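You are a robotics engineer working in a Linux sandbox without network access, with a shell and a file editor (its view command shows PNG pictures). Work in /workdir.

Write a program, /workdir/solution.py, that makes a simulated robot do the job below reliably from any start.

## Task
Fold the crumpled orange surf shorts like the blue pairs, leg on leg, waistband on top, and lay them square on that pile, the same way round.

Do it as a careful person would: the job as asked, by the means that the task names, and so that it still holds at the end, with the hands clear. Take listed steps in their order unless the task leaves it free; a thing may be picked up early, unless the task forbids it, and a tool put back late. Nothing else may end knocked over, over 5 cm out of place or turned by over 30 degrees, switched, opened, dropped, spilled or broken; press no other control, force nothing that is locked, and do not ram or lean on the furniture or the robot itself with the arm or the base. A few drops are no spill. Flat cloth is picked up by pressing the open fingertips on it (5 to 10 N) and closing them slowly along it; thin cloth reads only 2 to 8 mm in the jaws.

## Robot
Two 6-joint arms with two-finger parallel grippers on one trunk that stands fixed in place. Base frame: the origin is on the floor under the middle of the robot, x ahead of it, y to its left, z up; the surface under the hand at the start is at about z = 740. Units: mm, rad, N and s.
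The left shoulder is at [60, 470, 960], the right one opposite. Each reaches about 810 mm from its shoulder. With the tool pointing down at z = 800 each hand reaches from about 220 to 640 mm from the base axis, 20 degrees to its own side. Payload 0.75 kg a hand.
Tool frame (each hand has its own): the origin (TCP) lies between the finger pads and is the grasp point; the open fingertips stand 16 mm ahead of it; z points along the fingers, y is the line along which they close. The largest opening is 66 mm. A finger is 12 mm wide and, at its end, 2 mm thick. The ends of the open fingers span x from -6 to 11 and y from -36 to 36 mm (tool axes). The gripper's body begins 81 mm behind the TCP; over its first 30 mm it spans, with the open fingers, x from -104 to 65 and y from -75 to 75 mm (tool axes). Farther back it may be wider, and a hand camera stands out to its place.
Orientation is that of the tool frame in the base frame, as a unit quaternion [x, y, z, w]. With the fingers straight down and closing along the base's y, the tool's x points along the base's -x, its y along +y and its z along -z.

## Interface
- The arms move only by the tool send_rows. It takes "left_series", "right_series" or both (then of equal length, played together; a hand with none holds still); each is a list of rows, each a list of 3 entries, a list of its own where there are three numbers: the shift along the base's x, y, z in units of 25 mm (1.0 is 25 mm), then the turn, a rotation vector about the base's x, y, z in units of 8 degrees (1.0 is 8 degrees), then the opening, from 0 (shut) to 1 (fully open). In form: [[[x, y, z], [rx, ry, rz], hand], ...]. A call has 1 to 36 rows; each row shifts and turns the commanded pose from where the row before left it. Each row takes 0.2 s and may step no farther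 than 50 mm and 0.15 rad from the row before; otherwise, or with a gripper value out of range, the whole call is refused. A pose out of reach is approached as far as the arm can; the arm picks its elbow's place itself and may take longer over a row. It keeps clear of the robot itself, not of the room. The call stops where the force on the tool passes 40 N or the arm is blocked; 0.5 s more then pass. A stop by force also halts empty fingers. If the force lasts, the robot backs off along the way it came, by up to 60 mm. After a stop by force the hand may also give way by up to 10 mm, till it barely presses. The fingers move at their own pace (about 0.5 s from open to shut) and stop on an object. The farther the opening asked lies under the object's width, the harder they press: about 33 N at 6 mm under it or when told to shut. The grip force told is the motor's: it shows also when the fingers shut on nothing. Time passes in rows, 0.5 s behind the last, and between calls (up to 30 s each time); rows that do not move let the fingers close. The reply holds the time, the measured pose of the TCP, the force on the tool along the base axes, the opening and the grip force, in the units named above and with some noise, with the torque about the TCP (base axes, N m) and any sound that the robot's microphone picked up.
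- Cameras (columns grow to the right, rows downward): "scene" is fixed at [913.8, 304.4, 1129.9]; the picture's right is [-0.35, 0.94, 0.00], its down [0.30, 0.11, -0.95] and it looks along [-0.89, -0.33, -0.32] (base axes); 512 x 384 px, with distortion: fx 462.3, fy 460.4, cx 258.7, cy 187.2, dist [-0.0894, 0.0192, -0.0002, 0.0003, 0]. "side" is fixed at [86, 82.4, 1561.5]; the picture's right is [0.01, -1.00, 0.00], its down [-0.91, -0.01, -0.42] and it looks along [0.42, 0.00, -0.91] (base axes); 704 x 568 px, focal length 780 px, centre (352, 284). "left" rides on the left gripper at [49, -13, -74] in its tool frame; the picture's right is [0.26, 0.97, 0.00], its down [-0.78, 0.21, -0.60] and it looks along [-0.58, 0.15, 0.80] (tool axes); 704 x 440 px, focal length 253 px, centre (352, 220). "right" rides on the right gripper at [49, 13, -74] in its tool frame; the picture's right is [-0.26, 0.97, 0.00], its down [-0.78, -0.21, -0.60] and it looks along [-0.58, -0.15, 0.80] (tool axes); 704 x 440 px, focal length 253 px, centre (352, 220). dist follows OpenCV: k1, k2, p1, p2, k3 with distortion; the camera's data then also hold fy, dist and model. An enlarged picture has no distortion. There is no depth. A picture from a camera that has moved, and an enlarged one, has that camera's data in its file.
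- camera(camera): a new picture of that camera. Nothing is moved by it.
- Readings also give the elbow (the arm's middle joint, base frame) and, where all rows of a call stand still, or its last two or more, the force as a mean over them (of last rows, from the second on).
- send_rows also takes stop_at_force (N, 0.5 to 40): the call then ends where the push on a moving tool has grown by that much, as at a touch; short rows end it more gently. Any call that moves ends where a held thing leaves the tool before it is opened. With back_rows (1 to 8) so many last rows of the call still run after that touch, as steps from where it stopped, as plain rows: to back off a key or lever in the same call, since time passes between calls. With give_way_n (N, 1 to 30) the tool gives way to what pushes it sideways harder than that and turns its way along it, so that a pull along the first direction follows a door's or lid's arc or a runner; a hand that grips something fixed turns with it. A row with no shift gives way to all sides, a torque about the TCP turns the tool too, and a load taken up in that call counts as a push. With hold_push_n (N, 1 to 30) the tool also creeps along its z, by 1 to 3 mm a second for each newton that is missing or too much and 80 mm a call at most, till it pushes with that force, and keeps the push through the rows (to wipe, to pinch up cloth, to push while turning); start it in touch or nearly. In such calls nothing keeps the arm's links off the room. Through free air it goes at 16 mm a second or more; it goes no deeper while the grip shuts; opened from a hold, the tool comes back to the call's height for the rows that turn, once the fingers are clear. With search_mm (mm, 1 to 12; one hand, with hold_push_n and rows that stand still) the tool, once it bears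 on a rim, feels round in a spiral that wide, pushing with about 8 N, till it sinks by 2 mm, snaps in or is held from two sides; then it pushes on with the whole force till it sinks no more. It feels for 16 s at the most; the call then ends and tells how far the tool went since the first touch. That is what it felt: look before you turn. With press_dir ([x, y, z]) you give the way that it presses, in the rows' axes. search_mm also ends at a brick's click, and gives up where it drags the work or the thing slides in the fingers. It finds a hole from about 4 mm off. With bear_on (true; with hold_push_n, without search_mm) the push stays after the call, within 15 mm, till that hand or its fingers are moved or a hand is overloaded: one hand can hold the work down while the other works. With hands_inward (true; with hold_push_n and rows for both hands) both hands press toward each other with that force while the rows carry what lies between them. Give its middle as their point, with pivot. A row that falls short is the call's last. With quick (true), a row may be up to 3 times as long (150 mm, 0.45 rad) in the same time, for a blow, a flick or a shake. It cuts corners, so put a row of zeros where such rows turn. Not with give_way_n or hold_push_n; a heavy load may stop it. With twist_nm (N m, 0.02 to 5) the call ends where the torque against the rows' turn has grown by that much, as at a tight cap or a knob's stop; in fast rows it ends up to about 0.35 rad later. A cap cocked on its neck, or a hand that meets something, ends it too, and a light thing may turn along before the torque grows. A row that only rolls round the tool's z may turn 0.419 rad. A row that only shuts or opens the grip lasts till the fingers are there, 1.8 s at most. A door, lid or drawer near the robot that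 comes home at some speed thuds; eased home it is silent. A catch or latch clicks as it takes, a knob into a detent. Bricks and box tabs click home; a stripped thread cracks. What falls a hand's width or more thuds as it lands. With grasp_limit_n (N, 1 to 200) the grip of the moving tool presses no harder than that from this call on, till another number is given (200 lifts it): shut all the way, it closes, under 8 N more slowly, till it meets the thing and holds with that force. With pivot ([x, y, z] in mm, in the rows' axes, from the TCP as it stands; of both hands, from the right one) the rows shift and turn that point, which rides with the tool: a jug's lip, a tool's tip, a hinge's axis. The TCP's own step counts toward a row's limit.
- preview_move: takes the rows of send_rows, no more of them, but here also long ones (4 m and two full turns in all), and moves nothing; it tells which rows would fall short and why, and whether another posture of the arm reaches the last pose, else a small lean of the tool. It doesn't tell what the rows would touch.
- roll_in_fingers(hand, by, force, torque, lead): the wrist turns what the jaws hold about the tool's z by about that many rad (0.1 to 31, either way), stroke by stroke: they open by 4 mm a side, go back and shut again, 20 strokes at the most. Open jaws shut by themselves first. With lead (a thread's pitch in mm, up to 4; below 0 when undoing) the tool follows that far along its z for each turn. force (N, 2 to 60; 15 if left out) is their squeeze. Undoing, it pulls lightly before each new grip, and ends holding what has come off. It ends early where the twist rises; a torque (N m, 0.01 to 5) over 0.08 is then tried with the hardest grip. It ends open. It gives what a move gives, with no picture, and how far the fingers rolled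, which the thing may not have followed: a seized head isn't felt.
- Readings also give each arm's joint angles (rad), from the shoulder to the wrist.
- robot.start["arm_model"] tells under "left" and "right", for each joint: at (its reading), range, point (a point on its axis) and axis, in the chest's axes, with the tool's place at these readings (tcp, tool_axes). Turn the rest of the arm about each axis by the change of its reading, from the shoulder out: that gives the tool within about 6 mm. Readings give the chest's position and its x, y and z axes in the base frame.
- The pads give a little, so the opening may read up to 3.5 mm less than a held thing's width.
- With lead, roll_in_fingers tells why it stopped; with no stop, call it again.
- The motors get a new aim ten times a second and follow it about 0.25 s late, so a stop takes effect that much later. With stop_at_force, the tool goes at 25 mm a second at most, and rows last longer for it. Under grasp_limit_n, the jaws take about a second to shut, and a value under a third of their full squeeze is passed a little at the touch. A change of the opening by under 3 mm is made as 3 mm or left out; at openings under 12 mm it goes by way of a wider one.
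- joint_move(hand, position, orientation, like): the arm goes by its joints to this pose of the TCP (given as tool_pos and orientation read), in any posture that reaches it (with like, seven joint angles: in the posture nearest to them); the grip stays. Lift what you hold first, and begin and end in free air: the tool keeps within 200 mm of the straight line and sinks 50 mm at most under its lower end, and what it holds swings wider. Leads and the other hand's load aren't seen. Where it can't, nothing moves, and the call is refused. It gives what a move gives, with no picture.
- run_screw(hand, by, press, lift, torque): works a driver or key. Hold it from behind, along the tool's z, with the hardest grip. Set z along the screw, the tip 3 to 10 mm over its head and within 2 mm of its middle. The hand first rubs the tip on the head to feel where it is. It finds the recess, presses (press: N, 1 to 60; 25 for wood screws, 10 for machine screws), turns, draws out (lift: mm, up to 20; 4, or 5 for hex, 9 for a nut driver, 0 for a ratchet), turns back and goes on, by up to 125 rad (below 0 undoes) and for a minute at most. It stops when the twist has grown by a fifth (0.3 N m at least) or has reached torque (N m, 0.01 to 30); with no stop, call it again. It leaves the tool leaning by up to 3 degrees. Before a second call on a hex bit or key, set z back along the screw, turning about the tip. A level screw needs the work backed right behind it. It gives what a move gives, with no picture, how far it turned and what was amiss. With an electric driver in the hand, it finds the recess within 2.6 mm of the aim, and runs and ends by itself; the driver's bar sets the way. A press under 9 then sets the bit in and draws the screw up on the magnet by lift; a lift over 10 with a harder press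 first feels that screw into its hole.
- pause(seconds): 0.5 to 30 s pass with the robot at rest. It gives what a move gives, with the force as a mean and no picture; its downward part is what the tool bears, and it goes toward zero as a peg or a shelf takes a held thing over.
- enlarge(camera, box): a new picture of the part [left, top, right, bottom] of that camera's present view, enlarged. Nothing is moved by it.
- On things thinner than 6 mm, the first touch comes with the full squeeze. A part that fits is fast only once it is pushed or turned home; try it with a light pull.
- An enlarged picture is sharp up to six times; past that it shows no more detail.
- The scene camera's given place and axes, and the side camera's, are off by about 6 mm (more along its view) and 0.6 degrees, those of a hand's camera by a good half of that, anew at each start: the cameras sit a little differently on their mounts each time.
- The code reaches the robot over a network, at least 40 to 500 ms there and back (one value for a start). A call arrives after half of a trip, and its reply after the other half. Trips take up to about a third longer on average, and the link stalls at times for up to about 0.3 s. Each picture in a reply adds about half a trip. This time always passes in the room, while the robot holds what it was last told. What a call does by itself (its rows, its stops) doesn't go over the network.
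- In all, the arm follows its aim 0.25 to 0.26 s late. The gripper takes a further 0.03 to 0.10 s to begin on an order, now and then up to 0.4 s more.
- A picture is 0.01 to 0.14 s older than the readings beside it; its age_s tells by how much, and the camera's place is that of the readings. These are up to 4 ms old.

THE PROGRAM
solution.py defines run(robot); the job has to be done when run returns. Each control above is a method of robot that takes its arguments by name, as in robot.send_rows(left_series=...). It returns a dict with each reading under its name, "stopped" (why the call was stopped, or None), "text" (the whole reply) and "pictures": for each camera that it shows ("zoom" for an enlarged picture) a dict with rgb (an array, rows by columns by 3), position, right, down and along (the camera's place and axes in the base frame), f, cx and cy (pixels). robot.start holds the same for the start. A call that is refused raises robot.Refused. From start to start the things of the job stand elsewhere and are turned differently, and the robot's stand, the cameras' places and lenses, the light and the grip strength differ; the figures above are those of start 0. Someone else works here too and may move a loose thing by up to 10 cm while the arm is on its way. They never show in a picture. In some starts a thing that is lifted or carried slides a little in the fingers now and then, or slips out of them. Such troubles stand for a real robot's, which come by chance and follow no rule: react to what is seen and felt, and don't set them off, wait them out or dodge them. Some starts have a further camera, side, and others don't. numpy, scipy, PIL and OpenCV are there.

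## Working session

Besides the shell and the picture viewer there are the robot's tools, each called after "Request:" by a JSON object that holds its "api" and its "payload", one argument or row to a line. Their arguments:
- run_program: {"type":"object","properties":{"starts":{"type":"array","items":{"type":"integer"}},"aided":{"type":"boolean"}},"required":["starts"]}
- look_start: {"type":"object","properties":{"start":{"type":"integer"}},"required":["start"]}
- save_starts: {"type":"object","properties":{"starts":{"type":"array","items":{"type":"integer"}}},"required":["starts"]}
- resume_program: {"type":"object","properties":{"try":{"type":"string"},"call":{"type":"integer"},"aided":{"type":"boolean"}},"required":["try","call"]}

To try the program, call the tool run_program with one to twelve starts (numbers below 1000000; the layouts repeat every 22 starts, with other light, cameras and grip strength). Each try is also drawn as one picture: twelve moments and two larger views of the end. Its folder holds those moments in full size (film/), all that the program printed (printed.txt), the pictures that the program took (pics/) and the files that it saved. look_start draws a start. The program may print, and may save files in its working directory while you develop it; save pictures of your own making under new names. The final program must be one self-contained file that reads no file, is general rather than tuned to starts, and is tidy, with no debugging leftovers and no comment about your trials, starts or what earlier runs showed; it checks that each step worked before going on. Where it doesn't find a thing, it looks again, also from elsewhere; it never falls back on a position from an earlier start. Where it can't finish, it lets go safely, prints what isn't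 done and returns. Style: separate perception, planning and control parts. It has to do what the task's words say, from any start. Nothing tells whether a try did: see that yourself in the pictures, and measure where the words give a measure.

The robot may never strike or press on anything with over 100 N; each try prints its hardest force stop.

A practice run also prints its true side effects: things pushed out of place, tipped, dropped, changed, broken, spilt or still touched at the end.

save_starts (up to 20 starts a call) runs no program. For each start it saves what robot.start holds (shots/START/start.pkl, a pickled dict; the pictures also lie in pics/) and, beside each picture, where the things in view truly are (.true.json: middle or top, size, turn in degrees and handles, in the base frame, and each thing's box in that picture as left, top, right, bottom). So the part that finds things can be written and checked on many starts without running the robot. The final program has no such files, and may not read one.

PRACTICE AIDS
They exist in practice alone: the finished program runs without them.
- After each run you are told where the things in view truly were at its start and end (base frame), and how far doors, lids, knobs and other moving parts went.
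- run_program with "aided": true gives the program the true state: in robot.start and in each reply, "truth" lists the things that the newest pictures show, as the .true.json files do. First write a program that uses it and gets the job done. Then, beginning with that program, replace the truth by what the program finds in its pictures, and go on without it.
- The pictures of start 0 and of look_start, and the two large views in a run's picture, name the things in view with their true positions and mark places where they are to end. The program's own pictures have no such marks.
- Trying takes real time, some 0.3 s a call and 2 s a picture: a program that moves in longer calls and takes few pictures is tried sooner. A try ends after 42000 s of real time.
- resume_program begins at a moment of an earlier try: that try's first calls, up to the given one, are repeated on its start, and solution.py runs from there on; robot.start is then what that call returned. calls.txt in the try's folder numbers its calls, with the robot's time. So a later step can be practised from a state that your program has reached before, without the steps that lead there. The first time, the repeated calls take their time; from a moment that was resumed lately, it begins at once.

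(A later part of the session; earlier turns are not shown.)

```bash
cd /workdir; cat exp/j13.py
```

```text
def offset(point, turn, ahead, left, z):
    return at_height(point + ahead * heading(turn) + left * heading(turn + 90), z)

def spatula(point, turn, lean, opening):
    """The left hand with its lower fingertip at the point."""
    up = np.cos(np.radians(lean)) * heading(turn - 90) + np.sin(np.radians(lean)) * UP
    return Pose(LEFT, point + 33 * opening * up, turn, opening=opening).leaning(turn - 90, lean)

def waist_tip(view, guess, turn):
    seen = WAIST_TIP.close_up(view, guess, turn); rim = rim_near(view, orange, seen, 70); side = heading(turn + 90)
    return seen + (12 - (seen - farthest(rim, turn + 90)) @ side) * side

def hems_grasp(tip, turn):
    pose = Pose(RIGHT, offset(tip, turn, 25, 2, 733), turn + 15)
    rake = np.zeros(3)
    lv = pose.level()
    if np.hypot(lv.out, lv.across) <= V['lvl'] and abs(lv.yaw - pose.yaw) < 1: pose = lv
    else:
        pose = pose.moved(heading(turn + 105) * V['rake'][0]).in_reach()
        slope = abs(pose.axes[2, 1]); rake = heading(turn + 105) * V['rake'][1] * min(1, slope / .3) - 31 * slope * UP
        pose = pose.but(out=pose.moved(rake).in_reach().out).moved((33 * slope + 1) * UP)
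    def correct(view):
        seen = HEM_TIPS.close_up(view, tip, turn); NOTE['hems'] = seen
        return None if seen is None else hems_grasp(seen, turn)
    return Grasp(pose, slanted(pose), rake, correct)

def edge_point(view, guess, facing):
    """Where the cloth's edge crosses the line through the guess along that heading."""
    rim = rim_near(view, orange, guess, 75)
    if rim is None: return None
    rim = rim[np.abs((rim - guess) @ heading(facing + 90)) < 10]
    return None if not len(rim) else guess + ((rim - guess) @ heading(facing)).max() * heading(facing)

def centre_grasp(edge):
    pose = Pose(LEFT, at_height(edge + [12, 0, 0], 731), 90, opening=.7).level()
    def correct(view):
        seen = edge_point(view, edge, 180); NOTE['C'] = seen
        return None if seen is None else centre_grasp(seen)
    return Grasp(pose, slanted(pose), 10 * heading(pose.yaw - 90), correct)

def hip_grasp(edge):
    pose = Pose(RIGHT, at_height(edge - [V['inset'], 0, 0], V['press']), 0).level()
    def correct(view):
        seen = edge_point(view, edge, 0); NOTE['H'] = seen
        return None if seen is None else hip_grasp(seen)
    return Grasp(pose, pose.axes[:, 2] - 0.3 * UP, correct=correct)

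TABLE_VIEW = Pose(LEFT, np.array([250., 400, 1200]), -25).pointing_at(np.array([290., 60, 760]))
LEFT_ASIDE = Pose(LEFT, np.array([330., 400, 960]), 0)
HALF_VIEW = Pose(RIGHT, np.array([200., -120, 1220]), 15, 10, -15)
def pile_view(pile):
    return Pose(RIGHT, pile.place(-95, 158, 1200), 15).pointing_at(pile.place(25, 118, 760))

def watch_pose(pile):
    return Pose(LEFT, pile.place(-40, -50, 1080), 45, 54, 26)

HALF_FOLD_END = Landmark(orange, (90, 180), 752)
HALF_BAND_END = Landmark(orange, (20, 90), 752)
PILE_HIP = Landmark(blue, (180, 258), 764)

@dataclass(frozen=True)
class Half:
    rim: np.ndarray
    fold_end: np.ndarray
    band_end: np.ndarray
    turn: float
    def place(self, down, out, z=752):
        return offset(self.fold_end, self.turn, out, -down, z)
    def measure(self, points):
        return (points - self.fold_end) @ np.array([heading(self.turn - 90), heading(self.turn)]).T
    def span(self, down):
        m = self.measure(self.rim); cut = m[np.abs(m[:, 0] - down) < 8, 1]
        return cut.min(), cut.max()

def find_half(view, around):
    rim = outline(view, orange, at_height(around, 752), 150)
    if rim is None: return None
    half = Half(rim, farthest(rim, 130), None, 0.0)
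    for _ in range(3):
        downs = np.arange(30, 240, 15); slope = np.polyfit(downs, [half.span(d)[0] for d in downs], 1)[0]; turn = half.turn + np.degrees(np.arctan(slope))
        ends = [mark.on(rim[np.linalg.norm(rim - farthest(rim, turn + way), axis=1) < 55], turn) for mark, way in ((HALF_FOLD_END, 130), (HALF_BAND_END, 55))]
        half = Half(rim, *ends, turn)
    return half

def find_band_end(view, guess, turn, pile):
    for radius in (110, 70):
        z = np.interp(pile.measure(guess)[1], [-60, -35, 0], [762, 778, 790]); rim = rim_near(view, orange, at_height(guess, z), radius)
        if rim is None: return None
        guess = BAND_END.on(rim[np.linalg.norm(rim - farthest(rim, turn + 50), axis=1) < 55], turn)
    return guess

def trail(axis, start, end):
    off = np.radians(wrap(axis - angle_of(start - end)))
    return axis + np.degrees(2 * np.arctan(np.tan(off / 2) * np.exp(-flat_distance(start, end) / 228)) - off)

def plan_tow(grip, axis, pile, goal, length=335):
    plans = []
    for bulge in np.linspace(-0.2, 0.25, 19):
        for trade in range(-10, 11, 2):
            end = goal + trade * heading(pile.turn - 90); via = (grip + end) / 2 + bulge * turned(end - grip, -90)
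            middle = trail(axis, grip, via); final = trail(middle, via, end)
            push = max(0, abs(wrap(angle_of(grip - via) - axis)) - 95) + max(0, abs(wrap(angle_of(via - end) - middle)) - 95)
            miss = pile.measure(end + length * heading(final - 19.6))[1] - V['n']
            plans.append((miss ** 2 + 1.5 * trade ** 2 + (25 * bulge) ** 2 + push ** 2, bulge, trade, miss, via, end))
    return min(plans, key=lambda p: p[:3])[1:]

class Job:
    def __init__(s, robot): s.arms = Arms(robot); s.robot = robot
    def turn_of(s, hand):
        view = s.arms.look(hand); seen = find_pile(view, s.pile.place(139, 120, 0))
        turn = view.turn_onto([seen.near, seen.far], [s.pile.near, s.pile.far]); print('%.0f/%.0f' % (np.degrees(Rotation.from_matrix(turn).magnitude()), seen.length), end=' '); s.seen = [seen.near, seen.far]; return turn
    def survey(s):
        a = s.arms; guess = Pile(np.array([295., -220, 764]), np.array([573., -220, 770]))
        a.move((1, TABLE_VIEW, pile_view(guess)), quick=True)
        pics = {h: a.picture(h) for h in HANDS}
        for h in HANDS: a.mount[h] = mount_shift(h, [pics[h], s.robot.start['pictures'][h]])
        s.first = pics[LEFT]; s.view = View(pics[LEFT], a.mount[LEFT]); s.heap = find_heap(s.view, np.array([450., 110, 0]))
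        pile = find_pile(View(pics[RIGHT], a.mount[RIGHT]), guess.place(139, 158, 0)); found = []
        for mark, g in ((PILE_NEAR, pile.near), (PILE_FAR, pile.far)):
            found.append(a.home_in(RIGHT, mark, a.home_in(RIGHT, mark, g, 0), 0, 55))
        s.pile = Pile(*found); a.table_edge = s.pile.near[0] - 60; s.over = pile_view(s.pile); print('cams', end=' ')
        a.move((1, HALF_VIEW), quick=True); s.half_turn = s.turn_of(RIGHT); s.half_pile = s.seen
        a.move((1, s.over), quick=True); s.pile_turn = s.turn_of(RIGHT)
        a.move((1, Pose(RIGHT, np.array([330., -620, 1000]), 0), watch_pose(s.pile)), quick=True); s.watch_turn = s.turn_of(LEFT); CHECK_PILE(s, pile)
    def draw_nearer(s):
        a = s.arms; h = s.heap; found = [a.home_in(LEFT, HEM_TIPS, h.hems, h.turn)]; print('' if found[0] is not None else 'NO HEMS', end=''); found.append(a.home_in(LEFT, WAIST_TIP, h.waist + found[0] - h.hems, h.turn))
        s.table_turn = s.view.turn_onto([h.hems, h.waist], found); s.view = View(s.first, a.mount[LEFT], s.table_turn, a.table_edge); h = s.heap = Heap(found[1], found[0]); s.turn0 = s.table_turn
        if flat_distance(h.hems, SHOULDER[RIGHT]) < 622: return
        x = np.clip(h.hems[0], 300, 325); goal = np.array([x, -470 + np.sqrt(560 ** 2 - (x - 60) ** 2), h.hems[2]]); shift = goal - h.hems
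        px, py, z = V['drag']; p = Pose(LEFT, offset(h.hems, h.turn, px - 283, py - 86, z), 90).level(); q = p.moved(shift).level(); n = int(np.linalg.norm(shift) / 20) + 1
        t0 = DBG['spy'].tr; a.move((1, p.moved(130 * UP)), quick=True)
        a.move((2, p.moved(50 * UP)), (4, p), (n, q), (1, q.moved(4 * UP)), (3, q.moved(90 * UP))); a.move((1, TABLE_VIEW), quick=True)
        s.view = a.look(LEFT, s.table_turn); s.heap = find_heap(s.view, offset(goal, h.turn, 160, 40, 0))
        print('drag', I(shift[:2]), end='; ')
    def take_waist(s, w, turn):
        a = s.arms; dx, depth, h = V['neck']; tip = offset(w, turn, 3, -19, 773)
        at = lambda d, z, op=1: spatula(offset(tip, turn, dx, -d, z), turn, 55, op)
        a.move((1, at(-45, 835)), quick=True); a.move((3, at(-32, 782))); view = a.look(LEFT)
        first = tip; tip = find_band_corner(view, tip, turn, 35)
        z0 = a.feel_table(at(-32, 757)); pass
        tip = find_band_corner(view, at_height(tip, z0 + BAND_HEIGHT), turn, 25); z = z0 + h; t0 = a.reading['time']
        lag = a.creep([at(-30, z - 14), at(-24, z - 7), at(-18, z - 3), at(-12, z)])
        second = tip; tip = find_band_corner(a.look(LEFT), tip, turn, 15); pass
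        lag = a.creep([at(-6, z)], lag); pass
        for d in (depth, depth + 9):
            a.move((2, at(d / 2, z).moved(lag)), (2, at(d, z + 1).moved(lag))); got = (a.tip(LEFT) - at(d, z).tip); a.picture(LEFT)
            a.move((2, at(d, z + 7, .4).moved(lag)), (2, at(d, z + 13, 0).moved(lag)), (1, at(d, z + 14, 0).moved(lag))); print('| d', d, '(' + I(got) + ')', a.opening(LEFT), end=' ')
            if a.opening(LEFT) > 3.2 or d > depth: break
            z -= 4; a.move((2, at(d, z + 2).moved(lag)), (3, at(-8, z - 2).moved(lag)))
    def leg_on_leg(s):
        s.draw_nearer()
        a = s.arms; h = s.heap
        w = a.home_in(LEFT, WAIST_TIP, h.waist, h.turn); NOTE['waist'] = w
        G = a.close_in([hems_grasp(h.hems, h.turn)]); h = Heap(w, NOTE['hems']); CHECK_HEAP(s, [0] + G)
        s.take_waist(w, h.turn)
        a.pinch(G); SAY('shut')
        if s.pile.near[1] > -225 and V['gap'] > 400: V['gap'] = 335
        x0 = s.pile.near[0] + 15; yr = s.pile.near[1] + V['gap'] - 440; l, r = a.aim[LEFT], a.aim[RIGHT]; y = yr + V['span'] / 2
        def at(x, z, yaw, more=0):
            p, q = both_hands(np.array([min(x0 + x, 705), y, z]), 90, V['span'] + more, Pose(LEFT, UP, yaw), Pose(RIGHT, UP, 85)); return p.leaning(-90, 45), q.moved(25 * UP)
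        a.move((4, l.moved(90 * UP), r.moved(110 * UP))); SAY('up')
        a.move((1, *at(250, 1150, -90, -22)), (3, *at(385, 1085, -90)), (3, *at(350, 1000, -90)), (8, *at(85, 815, -70)), (4, *at(0, 760, -45))); SAY('held')
        l, r = a.aim[LEFT], a.aim[RIGHT]
        a.move((1, l.moved(4 * UP, opening=.35), r.moved(2 * UP, opening=.6)), (2, l.moved([0, 25, 15], opening=.35), r.moved(8 * UP, opening=.6)), (2, l.moved([0, 60, 80], opening=.35), r.moved(90 * UP, opening=.6)))
        s.n = l.tip + [-15, 25, 0]
    def look_half(s):
        a = s.arms; s.n = a.home_in(LEFT, HALF_FOLD_END, s.n, 0, 80); middle = s.n + [130, -200, 0]
        a.move((1, LEFT_ASIDE, HALF_VIEW), quick=True); picture = a.picture(RIGHT); raw = View(picture, a.mount[RIGHT]); turn = s.half_turn
        for _ in range(2):
            view = View(picture, a.mount[RIGHT], turn, a.table_edge); half = find_half(view, middle)
            n = raw.points(view.pixels(half.fold_end[None]), 752)[0]; turn = raw.turn_onto(s.half_pile + [n], [s.pile.near, s.pile.far, s.n])
        half = find_half(View(picture, a.mount[RIGHT], turn, a.table_edge), middle); SHOW_HALF(s, half); print('left N', I((s.n - half.fold_end)[:2]), 'gap %.0f' % (s.n[1] - s.pile.near[1]), end='; '); return half
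    def wipe(s, half):
        a = s.arms; step = (half.place(0, 190)[1] - (s.pile.near[1] + s.pile.far[1]) / 2); way = V['way']; u = 360; length = 85
        on = step < 435
        if on: u = max(u, step + 38)
        else: length = min(length, (step - 25 - u) / np.cos(np.radians(way)))
        z = V['wz'] + 32 * on; course = half.turn - 90 + way
        p = Pose(RIGHT, half.place(u, 195, z), wrap(course + 180, 90)).level(); q = p.moved(length * heading(course)).level(); pin = Pose(LEFT, half.place(150, 95, 722), 90).level()
        a.move((1, pin.moved(120 * UP), p.moved(110 * UP)), quick=True)
        a.move((2, pin.moved(50 * UP), p.moved(55 * UP)), (3, pin, p)); print('wipe on' if on else 'wipe', int(u), int(length), 'F', I(a.reading['right_force']), end=' ')
        a.move((7, q), (1, q.moved(8 * heading(course) + 12 * UP)), (2, q.moved(15 * heading(course) + 70 * UP), pin.moved(12 * UP)), (2, pin.moved(90 * UP)))
    def pull(s, half, shift):
        a = s.arms; p = Pose(LEFT, half.place(55, 135, 729), 90 + half.turn).level(); q = p.moved(shift).level()
        a.move((1, p.moved(110 * UP)), quick=True)
        a.move((2, p.moved(45 * UP)), (3, p), (int(np.linalg.norm(shift) / 15) + 1, q), (1, q.moved(4 * UP)), (3, q.moved(90 * UP))); s.n = s.n + 0.8 * shift
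    def take_across(s):
        a = s.arms
        for attempt in range(3):
            half = s.look_half()
            if DBG.get('bad'): return
            s.wipe(half)
            if V['pull'] and attempt == 0 and V['gap'] < 400: s.pull(half, np.array([0, V['pull'], 0.]))
            half = s.look_half()
            C = half.place(V['u'], half.span(V['u'])[0], 750) + (s.n - half.fold_end) * [1, 1, 0]
            u = min(np.arange(250, 320, 3), key=lambda u: abs(flat_distance(half.place(u, half.span(u)[1] - 42), half.band_end) - V['hw'])); H = half.place(u, half.span(u)[1], 750); print('uH', u, end=' ')
            G = a.close_in([centre_grasp(C), hip_grasp(H)]); print('CH', I(NOTE['C'][:2]), ',', I(NOTE['H'][:2]), 'lean', I([G[1].pose.out, G[1].pose.across]), end='; ')
            a.pinch(G); print('F', I(a.reading['right_force']), end=' '); SAY('shut')
            l, r = a.aim[LEFT], a.aim[RIGHT]; d = flat_distance(l.tip, r.tip); way = (l.tip - r.tip) * [1, 1, 0] / d * V['slack']
            a.move((2, l.moved(22 * UP), r.moved(way + 28 * UP)), (4, l.moved(110 * UP), r.moved(way + 120 * UP))); SAY('up'); a.picture(RIGHT)
            if a.opening(LEFT) > 2 and a.opening(RIGHT) > 5.4: return d - V['slack']
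            a.move((4, l.moved(20 * UP), r.moved(32 * UP)), (3, l.moved(12 * UP, opening=.7), r.moved(25 * UP, opening=1)), (3, l.moved([-10, 0, 90], opening=.7), r.moved(120 * UP, opening=1)))
            V['press'] -= 3; V['inset'] += 8
    def lay(s, d):
        a = s.arms; l = a.aim[LEFT]; P = s.pile; x = P.near[0] + 45; t = P.turn; al = V['free']
        def hands(c, alpha, low=0):
            while not Pose(LEFT, c, 0).reachable(): c = c + [0, 2, 0]
            return Pose(LEFT, c, alpha, opening=0), Pose(RIGHT, c + d * heading(alpha - 90) + (25 - low) * heading(alpha) - low * UP, alpha - 90, opening=0).leaning(alpha, 25 - low)
        on = lambda k, z, low: hands(P.place(66, -8, z) + k * heading(t + al), t + al, low)
        a.move((3, *hands(at_height(l.tip + [10, 15, 0], 900), 90, 25)), (5, *hands(np.array([x, l.tip[1] + 40, 1065]), 90, 25))); SAY('hang'); HANG(s)
        a.move((10, *on(255, 1075, 25)), (3, *on(245, 985, 25)), (6, *on(120, 900, 15)), (4, *on(45, 850, 5)), (3, *on(0, 822, 0))); SAY('down')
        l, r = a.aim[LEFT].but(out=0), a.aim[RIGHT]
        a.move((2, l.moved([0, 3, 0], opening=.35)), (2, l.moved([-25, 40, 25], opening=.35)), (2, l.moved([-45, 125, 90], opening=.35)))
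        a.move((1, watch_pose(P)), quick=True); s.axis = t + al + 70; goal = P.place(V['end'][0], V['end'][1] + 42 - V['inset'], V['tz']); error = np.zeros(3); print()
        for stop in (140, 80, None):
            s.watch(error); grip = at_height(a.tip(RIGHT), V['tz']) - error; lag = (a.aim[RIGHT].tip - grip) * [1, 1, 0]
            if stop is None:
                seen = PILE_HIP.close_up(a.look(RIGHT), P.place(0, 280, 764), t); miss = None if seen is None else (seen - P.place(0, 280, 764)) * [1, 1, 0]; print('hip', None if seen is None else I(P.measure(seen)), end=' ')
                if miss is not None and np.linalg.norm(miss) < 30: goal = goal + miss
            bulge, trade, miss, via, end = plan_tow(grip, s.axis, P, goal); print('b %.2f t %d m %.0f' % (bulge, trade, miss), end=';')
            path = np.concatenate([np.linspace(grip, via, 20), np.linspace(via, end, 20)[1:]]); last = len(path) - 1 if stop is None else max(3, np.argmax(P.measure(path)[:, 0] < stop))
            s.tow(*[p + lag for p in ([via] if last > 21 else []) + [path[last]]])
        h = a.aim[RIGHT].but(tip=at_height(end + lag, 792))
        a.move((2, h), (2, h.moved([-6, 0, 2], opening=.45)), (3, h.moved([-12, 0, 70], opening=.45)))
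        a.move((1, s.over, LEFT_ASIDE), quick=True)
    def draw(s, name, place, yaw, shift):
        a = s.arms; P = s.pile; p = Pose(RIGHT, P.place(*place, V['dz']), P.turn + yaw).level(); q = p.but(tip=P.place(*np.add(place, shift), V['dz'])).level()
        a.move((1, p.moved(110 * UP)), quick=True); a.move((2, p.moved(55 * UP)), (3, p), (3, q), (1, q.moved(8 * UP)), (2, q.moved(80 * UP)))
        a.move((1, s.over), quick=True); print('\n  draw', name, I(place), 'by', I(shift), end=': '); s.packet()
    def trials(s):
        for name in V['trials']:
            t = DBG['spy'].tr; P = s.pile; p = true_pile() if DBG['spy'].blue else P; n = p.measure(np.array(t['neck'])); w = p.measure(np.mean(t['own_corners'][2:], 0))
            if name == 'B': s.draw(name, (n + w) / 2 - [22, 0], 0, [20, 0])
            if name == 'S': s.draw(name, (n + w) / 2 - [22, 0], 0, [0, 20 if n[1] < 10 else -20])
            if name == 'F': s.draw(name, [45, 140], 0, [-20, 0])
            if name == 'O': s.draw(name, [150, 250], 90, [0, 20])
            if name == 'L': s.draw(name, [130, 35], 90, [0, -20])
    def tow(s, *goals):
        a = s.arms; here = a.aim[RIGHT].tip; legs = []
        for goal in goals:
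            for there in np.linspace(here, goal, int(flat_distance(goal, here) / 22) + 2)[1:]:
                s.axis = trail(s.axis, here, there); here = there; turn = s.axis - 64
                legs.append((1, Pose(RIGHT, here, turn - 90, opening=0).leaning(turn, np.clip((s.pile.measure(here)[0] - 60) / 6, 0, 30)).in_reach()))
        a.move(*legs)
    def watch(s, error):
        a = s.arms; P = s.pile; grip = a.tip(RIGHT) - error; guess = grip + 335 * heading(s.axis - 19.6)
        n = find_band_end(a.look(LEFT, s.watch_turn), guess, s.axis - 64, P); t = DBG['spy'].tr; p = true_pile() if DBG['spy'].blue else P
        print(' h', I(P.measure(grip)), 'pred', I(P.measure(guess)), 'N', None if n is None else I(P.measure(n)), '/', I(p.measure(np.array(t['neck']))) if t else '', a.opening(RIGHT), end=' ')
        if n is not None:
            side = np.clip((P.measure(grip)[1] - P.measure(n)[1]) / 335, -1, 1); by_side = P.turn + np.degrees(np.arcsin(side)); w = np.clip((62 - by_side + P.turn) / 10, 0, 1) * np.clip((P.measure(n)[0] - P.measure(grip)[0] - 100) / 50, 0, 1)
            s.axis = w * by_side + (1 - w) * angle_of(n - grip) + 19.6
    def packet(s):
        rim = outline(s.arms.look(RIGHT, s.pile_turn), orange, s.pile.place(120, 140, 782), 100)
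        if rim is not None: CHECK_PACKET(s, rim)

def HANG(s):
    s.arms.picture(LEFT); t = DBG['spy'].tr; h = s.arms.tip(RIGHT)
    if t: print('[', ', '.join(I(np.subtract(q, h)[[0, 2]]) for q in t['own_corners'] + [t['neck']]), ']', end=' ')

def SHOW_HALF(s, half):
    t = DBG['spy'].tr; print('\n half turn %.0f N' % half.turn, I(half.fold_end[:2]), 'W', I(half.measure(half.band_end)), 'area %.0f' % (area(half.rim) / 1e3), 'out', I([half.span(u)[1] for u in (200, 270, 340, 400)]), end=' ')
    if t:
        c = np.array(t['own_corners']); print('| err N', I((half.fold_end - t['neck'])[:2]), 'W', I((half.band_end - c[2:].mean(0))[:2]), 'O', I(half.measure(c[0])), ',', I(half.measure(c[1])), 'dW %.0f' % flat_distance(c[2], c[3]), 'top %.0f' % t['top_z'], 'open', t['lies_open'], end='; ')
        DBG['bad'] = flat_distance(c[0], c[1]) > 90 or flat_distance(c[2], c[3]) > 75

def run(robot):
    job = Job(SPY(robot)); DEBUG(job)
    try:
        job.survey(); job.leg_on_leg(); d = job.take_across()
        if d:
            job.lay(d); job.packet()
            if DBG['spy'].tr['lies_open'] < .35: job.trials()
    except Exception:
        import traceback; print(traceback.format_exc()[-400:])

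def variant_values(k):
    return dict(neck=(5, 19, 24.5), lvl=26, rake=(0, 14), u=252, hw=299, span=422, drag=(415, 100, 737), inset=[42, 54][k // 2 % 2], press=718, slack=18, tz=805, gap=[335, 465, 335][k % 3], pull=[0, 60, 60][k % 3], way=30, wz=[733, 726][k // 6],
                free=38, end=(28, 242), n=8, dz=[768, 758][k % 2], trials=['BOF', 'SLO', 'OFS', 'LBS'][k // 3])
```

```bash
cd /workdir; cat src/a_base.py src/b_perception.py
```

```text
"""Fold the orange surf shorts leg on leg, then across, and lay them on the blue pile.

1. The left hand takes the middle of the waistband and the right hand both inner hems. Lifted
   so, the shorts fall leg on leg, and they are drawn out flat on the table.
2. Both hands take them across the hips, and lay them on the pile, legs first.
3. The right hand squares what the camera shows to be off the pile's edges.

Lengths are in mm and angles in degrees, in the base frame.
"""
import re
from dataclasses import dataclass, field, replace
from typing import Callable

import cv2
import numpy as np
from scipy.spatial.transform import Rotation

LEFT, RIGHT = "left", "right"
HANDS = (LEFT, RIGHT)
SHOULDER = {LEFT: np.array([60.0, 470, 960]), RIGHT: np.array([60.0, -470, 960])}
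TABLE = 740.0
TIP = 16.0  # from the TCP to the fingertips
WRIST = 215.7  # from the wrist to the fingertips
UP = np.array([0.0, 0, 1])


class Failed(Exception):
    """A step did not work; the message says what is not done."""


def heading(angle):
    return np.array([np.cos(np.radians(angle)), np.sin(np.radians(angle)), 0.0])


def axes_at(turn):
    """Ahead and to the left, for a thing that is turned by that much."""
    return np.array([heading(turn), heading(turn + 90)])


def angle_of(vector):
    return float(np.degrees(np.arctan2(vector[1], vector[0])))


def wrap(angle, centre=0.0):
    return (angle - centre + 180) % 360 - 180 + centre


def at_height(point, z):
    return np.array([point[0], point[1], z], float)


def flat_distance(a, b):
    return float(np.hypot(a[0] - b[0], a[1] - b[1]))


# ---------------------------------------------------------------------------- perception

# The open fingertips in the left camera's picture (the right one's is its mirror image): the
# corner's usual pixel, its depth, the outline around it and a pixel that closes the outline.
FINGERTIPS = (
    ((270, 146), 92.7, [(-28, 3), (0, 0), (-1, 24), (-14, 46)], (-70, 70)),
    ((436, 187), 103.0, [(28, 20), (0, 0), (-11, 20), (-7, 42)], (60, 90)),
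)


class View:
    """A hand camera's picture. shift and turn put right where the camera is said to be; what
    shows nearer to the robot than x = edge is not on the table."""

    def __init__(self, picture, shift=np.zeros(3), turn=np.eye(3), edge=-np.inf):
        axes = np.array([picture[name] for name in ("right", "down", "along")], float)
        self.rgb = np.asarray(picture["rgb"])
        self.position = np.array(picture["position"]) + shift @ axes
        self.axes = axes @ turn.T
        self.edge = edge
        self.focal = picture["f"]
        self.centre = np.array([picture["cx"], picture["cy"]]) - 0.5

    def pixels(self, points):
        local = (np.asarray(points) - self.position) @ self.axes.T
        return self.centre + self.focal * local[..., :2] / np.maximum(local[..., 2:], 1)

    def points(self, pixels, z):
        """Where the rays through these pixels meet the level z."""
        rays = np.c_[(pixels - self.centre) / self.focal, np.ones(len(pixels))] @ self.axes
        return self.position + rays * (z - self.position[2]) / np.minimum(rays[:, 2:], -0.05)

    def patches(self, colour, z):
        """Labels the patches of that colour on the table; the floor tiles are orange too."""
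        mask = cv2.morphologyEx(colour(self.rgb).astype(np.uint8), cv2.MORPH_OPEN, np.ones((3, 3)))
        v, u = np.nonzero(mask)
        mask[v, u] = self.points(np.c_[u, v], z)[:, 0] > self.edge
        return cv2.connectedComponents(mask, connectivity=4)[1]

    def turn_onto(self, seen, true):
        """The turn of the camera that brings the points as seen onto their true places."""
        rays = [np.asarray(points) - self.position for points in (true, seen)]
        rays = [ray / np.linalg.norm(ray, axis=1, keepdims=True) for ray in rays]
        return Rotation.align_vectors(*rays)[0].as_matrix()


def mount_shift(hand, pictures):
    """How far a hand's camera sits off its mount, in its own axes, told by the fingertips."""
    light = np.log(np.max([np.asarray(p["rgb"]).max(axis=2) for p in pictures], axis=0) + 25.0)
    light = light.astype(np.float32)[:, ::1 if hand == LEFT else -1]
    focal, centre = pictures[0]["f"], np.array([pictures[0]["cx"], pictures[0]["cy"]])
    rows, sides = [], []
    for (u, v), depth, line, closing in FINGERTIPS:
        inside, band = np.zeros((2, 121, 121), np.uint8)
        cv2.fillPoly(inside, [np.array(line + [closing]) + 60], 1)
        cv2.polylines(band, [np.array(line) + 60], False, 1, 6)
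        bright, dark = band * (1 - inside), band * inside
        kernel = (bright / bright.sum() - dark / dark.sum()).astype(np.float32)
        score = cv2.matchTemplate(light[v - 88:v + 89, u - 88:u + 89].copy(), kernel, cv2.TM_CCORR)
        offset = np.array(np.unravel_index(score.argmax(), score.shape))[::-1] - 28
        slope = ((u, v) + offset - centre) / focal
        rows += [[1, 0, -slope[0]], [0, 1, -slope[1]]]
        sides += list(-offset * depth / focal)
    shift = np.linalg.lstsq(np.array(rows), np.array(sides), rcond=None)[0]
    return shift * [1 if hand == LEFT else -1, 1, 1]


def channels(rgb):
    return np.moveaxis(cv2.GaussianBlur(rgb, (3, 3), 0).astype(np.float32) + 1, 2, 0)


def orange(rgb):
    """Pixels much redder than the wood; sunlit cloth, whose red is clipped, looks paler."""
    red, green, blue = channels(rgb)
    ratio = green / red
    wood = ratio[(ratio > 0.62) & (ratio < 0.95) & (red > 80) & (blue < 0.9 * green)]
    limit = 0.77 * (np.median(wood) if wood.size > 1000 else 0.75)
    return (ratio < limit + 0.1 * np.clip((red - 240) / 15, 0, 1)) & (red > 75)


def blue(rgb):
    red, green, blue_ = channels(rgb)
    return (blue_ > 1.45 * red) & (blue_ > 1.15 * green) & (blue_ > 45)


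def outline(view, colour, around, radius):
    """The outline, at the height of `around`, of the patch of that colour that lies there."""
    labels = view.patches(colour, around[2])
    grid = np.mgrid[-1:1:41j, -1:1:41j, 0:0:1j].reshape(3, -1).T
    u, v = view.pixels(around + radius * grid[np.linalg.norm(grid, axis=1) < 1]).astype(int).T
    within = (u >= 0) & (u < labels.shape[1]) & (v >= 0) & (v < labels.shape[0])
    votes = np.bincount(labels[v[within], u[within]], minlength=2)[1:]
    if votes.max() < 15:
        return None
    patch = (labels == 1 + votes.argmax()).astype(np.uint8)
    rim = max(cv2.findContours(patch, cv2.RETR_EXTERNAL, cv2.CHAIN_APPROX_NONE)[0], key=len)
    return view.points(rim[:, 0].astype(float), around[2])


def rim_near(view, colour, around, radius):
    """The part of that outline within the radius, or None."""
    rim = outline(view, colour, around, radius)
    if rim is None:
        return None
    rim = rim[np.linalg.norm(rim - around, axis=1) < radius]
    return rim if len(rim) > 15 else None


def corner(rim, first, second):
    """Where the outline's tangents that face these two headings meet."""
    normals = np.array([heading(first)[:2], heading(second)[:2]])
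    return at_height(np.linalg.solve(normals, (rim[:, :2] @ normals.T).max(axis=0)), rim[0, 2])


def farthest(rim, angle):
    return rim[np.argmax(rim @ heading(angle))]


def area(rim):
    return cv2.contourArea(rim[:, :2].astype(np.float32))


@dataclass(frozen=True)
class Landmark:
    """A corner of a coloured thing: the headings that its two sides face, and its height."""

    colour: Callable
    faces: tuple
    z: float

    def on(self, rim, turn):
        return corner(rim, self.faces[0] + turn, self.faces[1] + turn)

    def overall(self, view, around, radius, turn):
        rim = outline(view, self.colour, at_height(around, self.z), radius)
        return None if rim is None else self.on(rim, turn)

    def close_up(self, view, guess, turn):
        """The corner near the guess; the search follows it a little way."""
        seen = None
        for radius in (140, 70, 70):
            rim = rim_near(view, self.colour, at_height(guess, self.z), radius)
            if rim is not None:
                guess = seen = self.on(rim, turn)
        return seen


WAIST_TIP = Landmark(orange, (60, 120), 761)
HEM_TIPS = Landmark(orange, (160, 210), 751)
PILE_NEAR = Landmark(blue, (90, 180), 764)
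PILE_FAR = Landmark(blue, (0, 90), 770)


@dataclass(frozen=True)
class Heap:
    """The crumpled shorts: the waistband points to the left and the hems to the robot."""

    waist: np.ndarray
    hems: np.ndarray

    @property
    def turn(self):
        return angle_of(self.waist - self.hems) - 53


def find_heap(view, around):
    rims = [outline(view, orange, at_height(around, mark.z), 200) for mark in (WAIST_TIP, HEM_TIPS)]
    if any(rim is None for rim in rims) or not 30e3 < area(rims[0]) < 110e3:
        return None
    turn = 0.0
    for _ in range(4):
        heap = Heap(WAIST_TIP.on(rims[0], turn), HEM_TIPS.on(rims[1], turn))
        turn = heap.turn
    return heap


# The corner where the waistband is doubled over, seen from above in the heap's own axes: the
# fold, the tip and the band's upper edge; and some points around it that have to be cloth.
BAND_CORNER = np.array([(-22, -30), (-11, -15), (0, 0), (8, -2), (18, -9), (27, -23)], float)
BAND_CLOTH = np.array([(0, -5), (0, -15), (12, -15), (-8, -17), (-28, 5), (-15, 5)], float)
BAND_HEIGHT = 33.0


def find_band_corner(view, guess, turn, reach):
    """Fits that corner to the picture's edges, within reach of the guess and at its height."""
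    margin, count = 80, 4 * reach + 1  # in cells of half a millimetre
    steps = np.arange(-2 * reach - margin, 2 * reach + margin + 1) / 2
    places = guess + np.stack(np.meshgrid(steps, steps, indexing="ij"), -1) @ axes_at(turn)
    plan = cv2.remap(view.rgb, view.pixels(places).astype(np.float32), None, cv2.INTER_LINEAR,
                     borderMode=cv2.BORDER_REPLICATE)
    light = cv2.GaussianBlur(np.log(plan + 20.0), (0, 0), 1.2)
    slope = np.stack(np.gradient(light, axis=(0, 1)), -1)

    def mean_at(values, points):
        cells = np.round(2 * points + margin).astype(int)
        return np.mean([values[i:i + count, j:j + count] for i, j in cells], axis=0)

    score = 0.0
    for a, b in zip(BAND_CORNER, BAND_CORNER[1:]):
        normal = np.array([a[1] - b[1], b[0] - a[0]]) / flat_distance(a, b)
        contrast = np.minimum(np.linalg.norm(slope @ normal, axis=2), 0.08)
        score += flat_distance(a, b) * mean_at(contrast, np.linspace(a, b, 15))
    score *= mean_at(orange(plan), BAND_CLOTH) ** 2
    i, j = np.unravel_index(score.argmax(), score.shape)
    return places[i + margin, j + margin] if score.max() > 3 else None


@dataclass(frozen=True)
class Pile:
    """The pile by the two ends of its left edge, the leg-on-leg fold."""

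    near: np.ndarray
    far: np.ndarray

    @property
    def turn(self):
        return angle_of(self.far - self.near)

    @property
    def length(self):
        return flat_distance(self.near, self.far)

    def place(self, along, across, z):
        """The point that far along the left edge and that far to the right of it."""
        return at_height(self.near + along * heading(self.turn) + across * heading(self.turn - 90), z)

    def measure(self, points):
        return (points - self.near) @ np.array([heading(self.turn), heading(self.turn - 90)]).T


def find_pile(view, around):
    rims = [outline(view, blue, at_height(around, mark.z), 220) for mark in (PILE_NEAR, PILE_FAR)]
    if any(rim is None for rim in rims) or area(rims[0]) < 35e3:
        return None
    turn = 0.0
    for _ in range(4):
        pile = Pile(PILE_NEAR.on(rims[0], turn), PILE_FAR.on(rims[1], turn))
        turn = pile.turn
    return pile


FOLD_CORNER = Landmark(orange, (90, 180), 782)
BAND_END = Landmark(orange, (15, 90), 786)


def find_packet(view, around, turn):
    """The folded shorts by the ends of their left edge, like the pile; the turn is a guess."""
    rim = outline(view, orange, at_height(around, FOLD_CORNER.z), 130)
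    if rim is None:
        return None
    for _ in range(3):
        ends = [farthest(rim, turn + 135), farthest(rim, turn + 50)]
        turn = angle_of(ends[1] - ends[0])
    ends = [mark.on(rim[np.linalg.norm(rim - end, axis=1) < 55], turn)
            for mark, end in zip((FOLD_CORNER, BAND_END), ends)]
    return Pile(*ends)
```

```bash
cd /workdir; cat src/c_planning.py src/d_control.py exp/dbg.py
```

```text
# ------------------------------------------------------------------------------ planning

STRETCH = 586.0  # from the shoulder to the wrist, a little short of the arm's end
FULL_STRETCH = 594.0
LEAST_BEND = 10.0  # of the wrist; when it is straight, the forearm spins


@dataclass(frozen=True)
class Pose:
    """A hand's fingertips. At yaw 0 the fingers close along y. They lean from straight down
    by `out` away from the shoulder and by `across` to the left of that."""

    hand: str
    tip: np.ndarray
    yaw: float
    out: float = 0.0
    across: float = 0.0
    opening: float = 1.0

    @property
    def bearing(self):
        return angle_of(self.tip - SHOULDER[self.hand])

    @property
    def axes(self):
        lean = self.out * heading(self.bearing - 90) + self.across * heading(self.bearing)
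        turn = Rotation.from_rotvec(np.radians(lean)) * Rotation.from_rotvec(np.radians(self.yaw * UP))
        return turn.as_matrix() * [-1, 1, -1]

    def but(self, **changes):
        return replace(self, **changes)

    def moved(self, shift, **changes):
        return replace(self, tip=self.tip + shift, **changes)

    def leaning(self, toward, by):
        out, across, _ = by * heading(toward - self.bearing)
        return self.but(out=out, across=across)

    def pointing_at(self, point):
        way = point - self.tip
        return self.leaning(angle_of(way), np.degrees(np.arctan2(np.hypot(*way[:2]), -way[2])))

    def wrist(self, out):
        """How far out from the shoulder and how far above it the wrist is at that lean."""
        x, y, z = self.tip - SHOULDER[self.hand]
        lean = np.radians(np.hypot(out, self.across))
        per_degree = np.radians(1) * np.sinc(lean / np.pi) * WRIST
        r = np.hypot(np.hypot(x, y) - per_degree * out, per_degree * self.across)
        return r, z + WRIST * np.cos(lean)

    def stretch(self, out):
        """The wrist's distance from the shoulder; low down, the shoulder's stop adds to it."""
        r, z = self.wrist(out)
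        return np.maximum(np.hypot(r, z), np.where(z < 60, np.hypot(r - 302.3, z - 46.8) + 296, 0))

    def in_reach(self, limit=STRETCH):
        """This pose, leaning out no more than the arm needs to get there."""
        if self.stretch(self.out) <= limit:
            return self
        outs = np.arange(self.out, 125, 0.25)
        stretches = self.stretch(outs)
        return self.but(out=outs[np.argmax(stretches <= max(limit, stretches.min() + 2))])

    def reachable(self):
        pose = self.in_reach(FULL_STRETCH)
        r, z = pose.wrist(pose.out)
        forearm = np.degrees(np.arctan2(z, r) - np.arccos(min(np.hypot(r, z) / 606, 1)))
        return pose.stretch(pose.out) <= FULL_STRETCH and forearm + 90 - pose.out >= LEAST_BEND

    def level(self, roll=0.0):
        """This pose with both fingertips at one height, or the right one lower by `roll`. It
        leans along the pads to get there, and the yaw gives way to the reach."""
        off = wrap(2 * (self.yaw - self.bearing)) / 2
        for give in np.linspace(0, off, 12):
            for lean in range(0, 53, 2):
                yaw = self.yaw - give
                way = lean * heading(self.bearing + off - give) + roll * heading(yaw + 90)
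                pose = self.but(yaw=yaw).leaning(angle_of(way), np.linalg.norm(way))
                if pose.stretch(pose.out) <= STRETCH:
                    return pose
        return pose

    def toward(self, other, share):
        names = ("tip", "yaw", "out", "across", "opening")
        return self.but(**{name: (1 - share) * getattr(self, name) + share * getattr(other, name)
                           for name in names})


def pose_from_reading(reading, last):
    """The pose that the hand reads; the yaw's count of turns and the opening are from `last`."""
    axes = Rotation.from_quat(reading[last.hand + "_orientation"]).as_matrix()
    tip = np.array(reading[last.hand + "_tool_pos"]) + TIP * axes[:, 2]
    pose = last.but(tip=tip, yaw=0.0).pointing_at(tip + axes[:, 2])
    x, y, _ = pose.axes.T @ axes[:, 0]
    return pose.but(yaw=wrap(-np.degrees(np.arctan2(y, x)), last.yaw))


def row_between(start, end):
    a, b = start.axes, end.axes
    shift = end.tip - start.tip - TIP * (b[:, 2] - a[:, 2])
    turn = np.degrees(Rotation.from_matrix(b @ a.T).as_rotvec())
    return [(shift / 25).tolist(), (turn / 8).tolist(), float(np.clip(end.opening, 0, 1))]


def steps_between(starts, ends, count, pace):
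    """At least `count` steps for each hand, none longer than `pace` plain rows."""
    while True:
        steps = {hand: [] for hand in starts}
        longest = 0.0
        for hand, last in starts.items():
            limit = max(STRETCH, last.stretch(last.out), ends[hand].stretch(ends[hand].out)) + 0.01
            for i in range(1, count + 1):
                pose = starts[hand].toward(ends[hand], i / count).in_reach(limit)
                row = row_between(last, pose)
                longest = max(longest, np.linalg.norm(row[0]) / 1.98, np.linalg.norm(row[1]) / 1.06)
                steps[hand].append((pose, row))
                last = pose
        if longest <= pace:
            return steps
        count = max(count + 1, int(count * longest / pace))


@dataclass
class Grasp:
    """Where the fingers start to close, the way in to there, and how the hand shifts as they
    close. `correct` makes a better grasp from a close view, or None if it shows no cloth."""

    pose: Pose
    way_in: np.ndarray
    rake: np.ndarray = field(default_factory=lambda: np.zeros(3))
    correct: Callable = None

    def hover(self, height):
        return self.pose.moved(-self.way_in / abs(self.way_in[2]) * height).in_reach()

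    def closing(self, share, rise=0.0):
        return self.pose.moved(self.rake * share + rise * UP, opening=self.pose.opening * (1 - share))


def slanted(pose):
    """A way in along the fingers and a little sideways, which keeps the cloth in view."""
    return pose.axes[:, 2] + 0.3 * pose.axes[:, 0] - 0.3 * UP


def both_hands(middle, across, distance, left, right, tilt=0.0):
    """The two hands `distance` apart; `across` is the heading from the right to the left one."""
    half = distance / 2 * (heading(across) * np.cos(np.radians(tilt)) + UP * np.sin(np.radians(tilt)))
    return left.but(tip=middle + half, opening=0), right.but(tip=middle - half, opening=0)


# The folded shorts follow the corner that they are towed by as a trailer does. Its axle lies
# this far from that corner, in this direction from their left edge.
TRAILER_LENGTH, TRAILER_ANGLE = 190.0, 40.0


def turned(vector, angle):
    return Rotation.from_rotvec(np.radians(angle) * UP).apply(vector)


def trailing(turn, start, end):
    """How the shorts are turned once their corner is towed from start to end."""
    off = np.radians(wrap(turn + TRAILER_ANGLE - angle_of(start - end)))
    left = 2 * np.arctan(np.tan(off / 2) * np.exp(-flat_distance(start, end) / TRAILER_LENGTH))
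    return turn + np.degrees(left - off)


def plan_tow(grip, packet, middle, turn):
    """The way point and the end of the tow that brings the packet's middle and turn there."""
    arm = (grip - packet.place(packet.length / 2, 140, grip[2]))
    plans = []
    for bulge in np.linspace(-0.3, 0.3, 25):
        final = turn
        for _ in range(3):
            end = at_height(middle, grip[2]) + turned(arm, final - packet.turn)
            via = (grip + end) / 2 + bulge * turned(end - grip, 90)
            final = (final + trailing(trailing(packet.turn, grip, via), via, end)) / 2
        plans.append((abs(final - turn) + 2 * abs(bulge), bulge, via, end))
    return min(plans, key=lambda plan: plan[:2])[2:]


# ------------------------------------------------------------------------------- control


class Arms:
    """Moves the hands through poses and keeps track of where they are commanded to be."""

    def __init__(self, robot):
        self.robot = robot
        self.reading = robot.start
        self.aim = {hand: pose_from_reading(robot.start, Pose(hand, UP, 0.0)) for hand in HANDS}
        self.mount = {hand: np.zeros(3) for hand in HANDS}
        self.table_edge = -np.inf

    def opening(self, hand):
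        return self.reading[hand + "_opening"]

    def tip(self, hand):
        return pose_from_reading(self.reading, self.aim[hand]).tip

    def picture(self, hand):
        return self.robot.camera(camera=hand)["pictures"][hand]

    def look(self, hand, turn=np.eye(3)):
        return View(self.picture(hand), self.mount[hand], turn, self.table_edge)

    def move(self, *legs, quick=False):
        """Each leg is a least number of rows and the poses at its end. False if it was stopped."""
        legs = list(legs)
        for _ in range(len(legs) + 2):
            steps, owners = self._plan(legs, 2 if quick else 1)
            ended = self._play(steps, quick)
            if ended is None:
                return True
            stop = self.reading["stopped"]
            if stop and "left the tool" not in stop:
                return False
            legs = legs[owners[ended] + (not stop):]
            if not legs:
                return True
        return False

    def _plan(self, legs, pace):
        now = {pose.hand: self.aim[pose.hand] for leg in legs for pose in leg[1:]}
        steps, owners = {hand: [] for hand in now}, []
        for number, (count, *poses) in enumerate(legs):
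            ends = {**now, **{pose.hand: pose.in_reach(FULL_STRETCH) for pose in poses}}
            for hand, more in steps_between(now, ends, count, pace).items():
                steps[hand] += more
            owners += [number] * len(more)
            now = {hand: steps[hand][-1][0] for hand in now}
        return steps, owners

    def _play(self, steps, quick):
        """Sends the steps; returns the one at which the robot ended early, or None."""
        for first in range(0, len(next(iter(steps.values()))), 36):
            part = {hand: some[first:first + 36] for hand, some in steps.items()}
            series = {hand + "_series": [row for _, row in some] for hand, some in part.items()}
            self.reading = self.robot.send_rows(quick=quick, **series)
            notes = [str(note) for name, note in self.reading.items()
                     if note and (name == "stopped" or "out of reach" in name)]
            if notes:
                number = re.search(r"row (\d+)", " ".join(notes))
                row = min([int(number.group(1)) if number else 1] + [len(s) for s in part.values()]) - 1
                for hand, some in part.items():
                    self.aim[hand] = pose_from_reading(self.reading, some[row][0])
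                return first + row
            self.aim.update({hand: some[-1][0] for hand, some in part.items()})
        return None

    def lowest(self, hand):
        """The height of the lower fingertip, as read."""
        pose = pose_from_reading(self.reading, self.aim[hand])
        return pose.tip[2] - self.opening(hand) / 2 * abs(pose.axes[2, 1])

    def feel_table(self, pose):
        """Steps down from the pose till the hand stays behind; the height that it reads there."""
        self.move((3, pose))
        heights = [self.lowest(pose.hand)]
        for step in range(1, 10):
            self.move((1, pose.moved(-7 * step * UP)))
            heights.append(self.lowest(pose.hand))
            if heights[-2] - heights[-1] < 3 and heights[-1] < TABLE + 20:
                NOTE['touch'] = heights
                return (heights[-2] + heights[-1]) / 2
        return None

    def creep(self, poses, lag=np.zeros(3)):
        """Through the poses and exactly to the last; returns how far the aim has to lead."""
        for pose in poses[:-1]:
            self.move((2, pose.moved(lag)))
            lag = lag + np.clip(pose.tip - self.tip(pose.hand), -7, 7)
        for _ in range(8):
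            self.move((2, poses[-1].moved(lag)))
            error = poses[-1].tip - self.tip(poses[-1].hand)
            off = np.abs(error) > [2.2, 3, 1.6]
            if not off.any():
                break
            lag = lag + off * np.sign(error) * np.clip(np.abs(error), 3, 8)
        return lag

    def home_in(self, hand, mark, guess, turn, height=130):
        """Goes over a landmark and looks, until it is seen where it was expected."""
        for _ in range(5):
            self.move((1, Pose(hand, at_height(guess, mark.z + height) + [25, 0, 0], 0)), quick=True)
            seen = mark.close_up(self.look(hand), guess, turn)
            if seen is None or flat_distance(seen, guess) < 20:
                return seen
            guess = seen
        return None

    def close_in(self, grasps, heights=(95, 42)):
        """Comes down to the grasps in stages and corrects them by what the hands' cameras see."""
        safe = [g.hover(heights[0] + 50) for g in grasps]
        self.move((1, *safe), (1, *[g.hover(heights[0]) for g in grasps]), quick=True)
        stage = 0
        for _ in range(5):
            better = [g.correct(self.look(g.pose.hand)) for g in grasps]
            if any(g is None for g in better):
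                return None
            change = max(flat_distance(a.pose.tip, b.pose.tip) for a, b in zip(grasps, better))
            grasps = better
            if stage == 1 and change < 12:
                return grasps
            stage = 0 if change > 50 else 1
            self.move((1, *[g.hover(heights[stage] + 45) for g in grasps]),
                      (2, *[g.hover(heights[stage]) for g in grasps]))
        return None

    def pinch(self, grasps):
        """From a hover: down, and slowly shut. What the arms trail by is made up for."""
        grasps = [replace(g, pose=g.pose.moved(np.clip(
            self.aim[g.pose.hand].tip - self.tip(g.pose.hand), -8, 8) * [1, 1, 0])) for g in grasps]
        shutting = [(min(1, i / 6), 2 * (i % 2)) for i in range(1, 10)] + [(1, 5)]
        return self.move((2, *[g.hover(12) for g in grasps]), (2, *[g.pose for g in grasps]),
                         *[(1, *[g.closing(*stage) for g in grasps]) for stage in shutting])

import json, time
np.set_printoptions(suppress=True, precision=0, linewidth=200)
NOTE = {}; V = {}; DBG = {}
I = lambda v: ' '.join('%.0f' % x for x in np.ravel(v))
class SPY:
    def __init__(s, robot):
        s.r = robot; s.start = robot.start; s.Refused = robot.Refused; s.f = open('log.jsonl', 'w'); s.tr = s.blue = None; s.n = 0; s.arms = None; DBG['spy'] = s; s.log('start', robot.start)
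    def log(s, tag, r):
        for t in r.get('truth', []):
            if t['name'].startswith('orange'): s.tr = t
            if 'blue' in t['name'] and t['centre'][2] > 758:
                if s.blue and flat_distance(s.blue['centre'], t['centre']) + abs(s.blue['yaw'] - t['yaw']) > 3: print('PILE MOVED', s.n, I(np.subtract(t['centre'], s.blue['centre'])[:2]), end='; ')
                s.blue = t
        d = {k: v for k, v in r.items() if k not in ('pictures', 'text', 'arm_model')}; d['tag'] = tag; d['call'] = s.n; s.n += 1
        if s.arms: d['aim'] = {h: [*p.tip, p.yaw, p.out, p.across, p.opening] for h, p in s.arms.aim.items()}
        s.f.write(json.dumps(d, default=lambda o: o.tolist()) + '\n'); s.f.flush(); return r
    def send_rows(s, **k):
        r = s.r.send_rows(**k); odd = [f'{a[:24]} {str(b)[:75]}' for a, b in r.items() if a.startswith('stopped in') or 'out of reach' in a]
        if odd: print(f'!{s.n} t={r["time"]}', *odd, end='; ')
        s.pending = r; return r
    def camera(s, camera): return s.log('cam ' + camera, s.r.camera(camera=camera))
    def enlarge(s, **k): return s.log('zoom', s.r.enlarge(**k))
def DEBUG(job):
    spy = DBG['spy']; spy.arms = job.arms; DBG['job'] = job; k = variant(spy); V.update(variant_values(k)); print('variant', k, end='; '); DBG['t0'] = spy.tr
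    send = spy.send_rows
    def flush():
        if getattr(spy, 'pending', None): r, spy.pending = spy.pending, None; spy.log('move', r)
    def wrapped(**k): flush(); return send(**k)
    spy.send_rows = wrapped; play = job.arms._play
    def played(*a): r = play(*a); flush(); return r
    job.arms._play = played
def SAY(tag): a = DBG['job'].arms; print(tag, a.reading['time'], [a.opening(h) for h in HANDS], end='; ')
def TRUTH(cam='scene'): DBG['spy'].camera(cam)
def heap_frame(t):
    a = np.array(np.array(t['own_corners'])[:, :2].tolist() + [t['neck'][:2]]) @ [1, 1j]; b = np.array([[492, 92], [467, 214], [479, 158], [531, 136], [446, 265]]) @ [1, 1j]
    r = ((a - a.mean()) * np.conj(b - b.mean())).sum(); r /= abs(r)
    def inv(p): z = (p[0] + 1j * p[1] - a.mean()) / r + b.mean(); return np.array([z.real, z.imag])
    return inv, np.degrees(np.angle(r))
def true_pile():
    b = DBG['spy'].blue; c = np.array(b['centre'], float); t = b['yaw'] + 90; n = c - 139 * heading(t) + 158.5 * heading(t + 90); return Pile(n, n + 278 * heading(t))
def CHECK_PILE(s, wide):
    if DBG['spy'].blue: p = true_pile(); print('pile err', I((s.pile.near - p.near)[:2]), ',', I((s.pile.far - p.far)[:2]), 'cam %.0f' % np.degrees(Rotation.from_matrix(s.pile_turn).magnitude()), end='; ')
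def CHECK_HEAP(s, G):
    if DBG['t0'] and V.get('heap'):
        inv, a = heap_frame(DBG['t0']); print('heap turn err %.0f wide' % (s.heap.turn - a), I(inv(s.heap.waist) - [428.5, 280]), ',', I(inv(s.heap.hems) - [283, 86]), 'close', I(inv(NOTE['waist']) - [428.5, 280]), ',', I(inv(NOTE['hems']) - [283, 86]), 'lean', I([G[1].pose.out, G[1].pose.across]), end='; ')
def GOOD_HALF():
    TRUTH('side' if 'side' in DBG['spy'].start['pictures'] else 'scene'); t = DBG['spy'].tr
    if not t: return True
    c = np.array(t['own_corners']); dO, dW = np.linalg.norm(c[0] - c[1]), np.linalg.norm((c[2] - c[3])[:2]); print('dO %.0f dW %.0f' % (dO, dW), end='; '); return dO < 75 and dW < 75
def CHECK_HALF(s, top, C, H):
    t = DBG['spy'].tr; print('top err %.0f' % (top - t['neck'][1]) if t else '', 'CH', I([C[0], H[0], C[1]]), end='; ')
def CHECK_PACKET(s, rim):
    t = DBG['spy'].tr; m = s.pile.measure(rim); print('\nseen' if not DBG.get('seen') else 'seen', I([m[:, 0].min(), m[:, 0].max(), m[:, 1].min(), m[:, 1].max()]), end=' ')
    DBG['seen'] = 1
    if t:
        p = true_pile(); print('|', ', '.join(n + ' ' + I(p.measure(np.array(q))) for n, q in zip(['O0', 'O1', 'W2', 'W3', 'N'], t['own_corners'] + [t['neck']])), 'top %.0f' % t['top_z'], 't', s.arms.reading['time'], end='; ')

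import pickle, os, base64
def PLAIN(v):
    if isinstance(v, (Pose, Pile)): return ('obj', type(v).__name__, dict(v.__dict__))
    return {k: PLAIN(x) for k, x in v.items()} if isinstance(v, dict) else v
def REBUILD(v):
    if isinstance(v, tuple) and v and isinstance(v[0], str) and v[0] == 'obj': return globals()[v[1]](**v[2])
    return {k: REBUILD(x) for k, x in v.items()} if isinstance(v, dict) else v
def CHECKPOINT(s, name):
    a = s.arms; spy = DBG['spy']
    st = dict(key=a.reading['left_tool_pos'] + a.reading['right_tool_pos'], time=a.reading['time'], name=name, blue=spy.blue, tr=spy.tr, arms={k: getattr(a, k) for k in ('aim', 'mount', 'table_edge')},
              job={k: v for k, v in s.__dict__.items() if k not in ('arms', 'robot', 'first', 'view', 'heap')})
    open(f'state_{name}.b64', 'w').write(base64.b64encode(pickle.dumps(PLAIN(st))).decode()); print(f'<{name} {spy.n - 1}>', end=' ')
def RESTORE(job):
    spy = DBG['spy']; r = spy.start
    if r['time'] < 5: return None
    st = min([REBUILD(pickle.loads(base64.b64decode(b))) for b in STATES], key=lambda st: np.linalg.norm(np.subtract(st['key'], r['left_tool_pos'] + r['right_tool_pos'])) + abs(st['time'] - r['time']))
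    job.arms.__dict__.update(st['arms']); job.__dict__.update(st['job']); spy.blue = st['blue']; spy.tr = st['tr']; print('from', st['name'], 'dt %.1f' % (r['time'] - st['time']), end='; '); return st['name']
```

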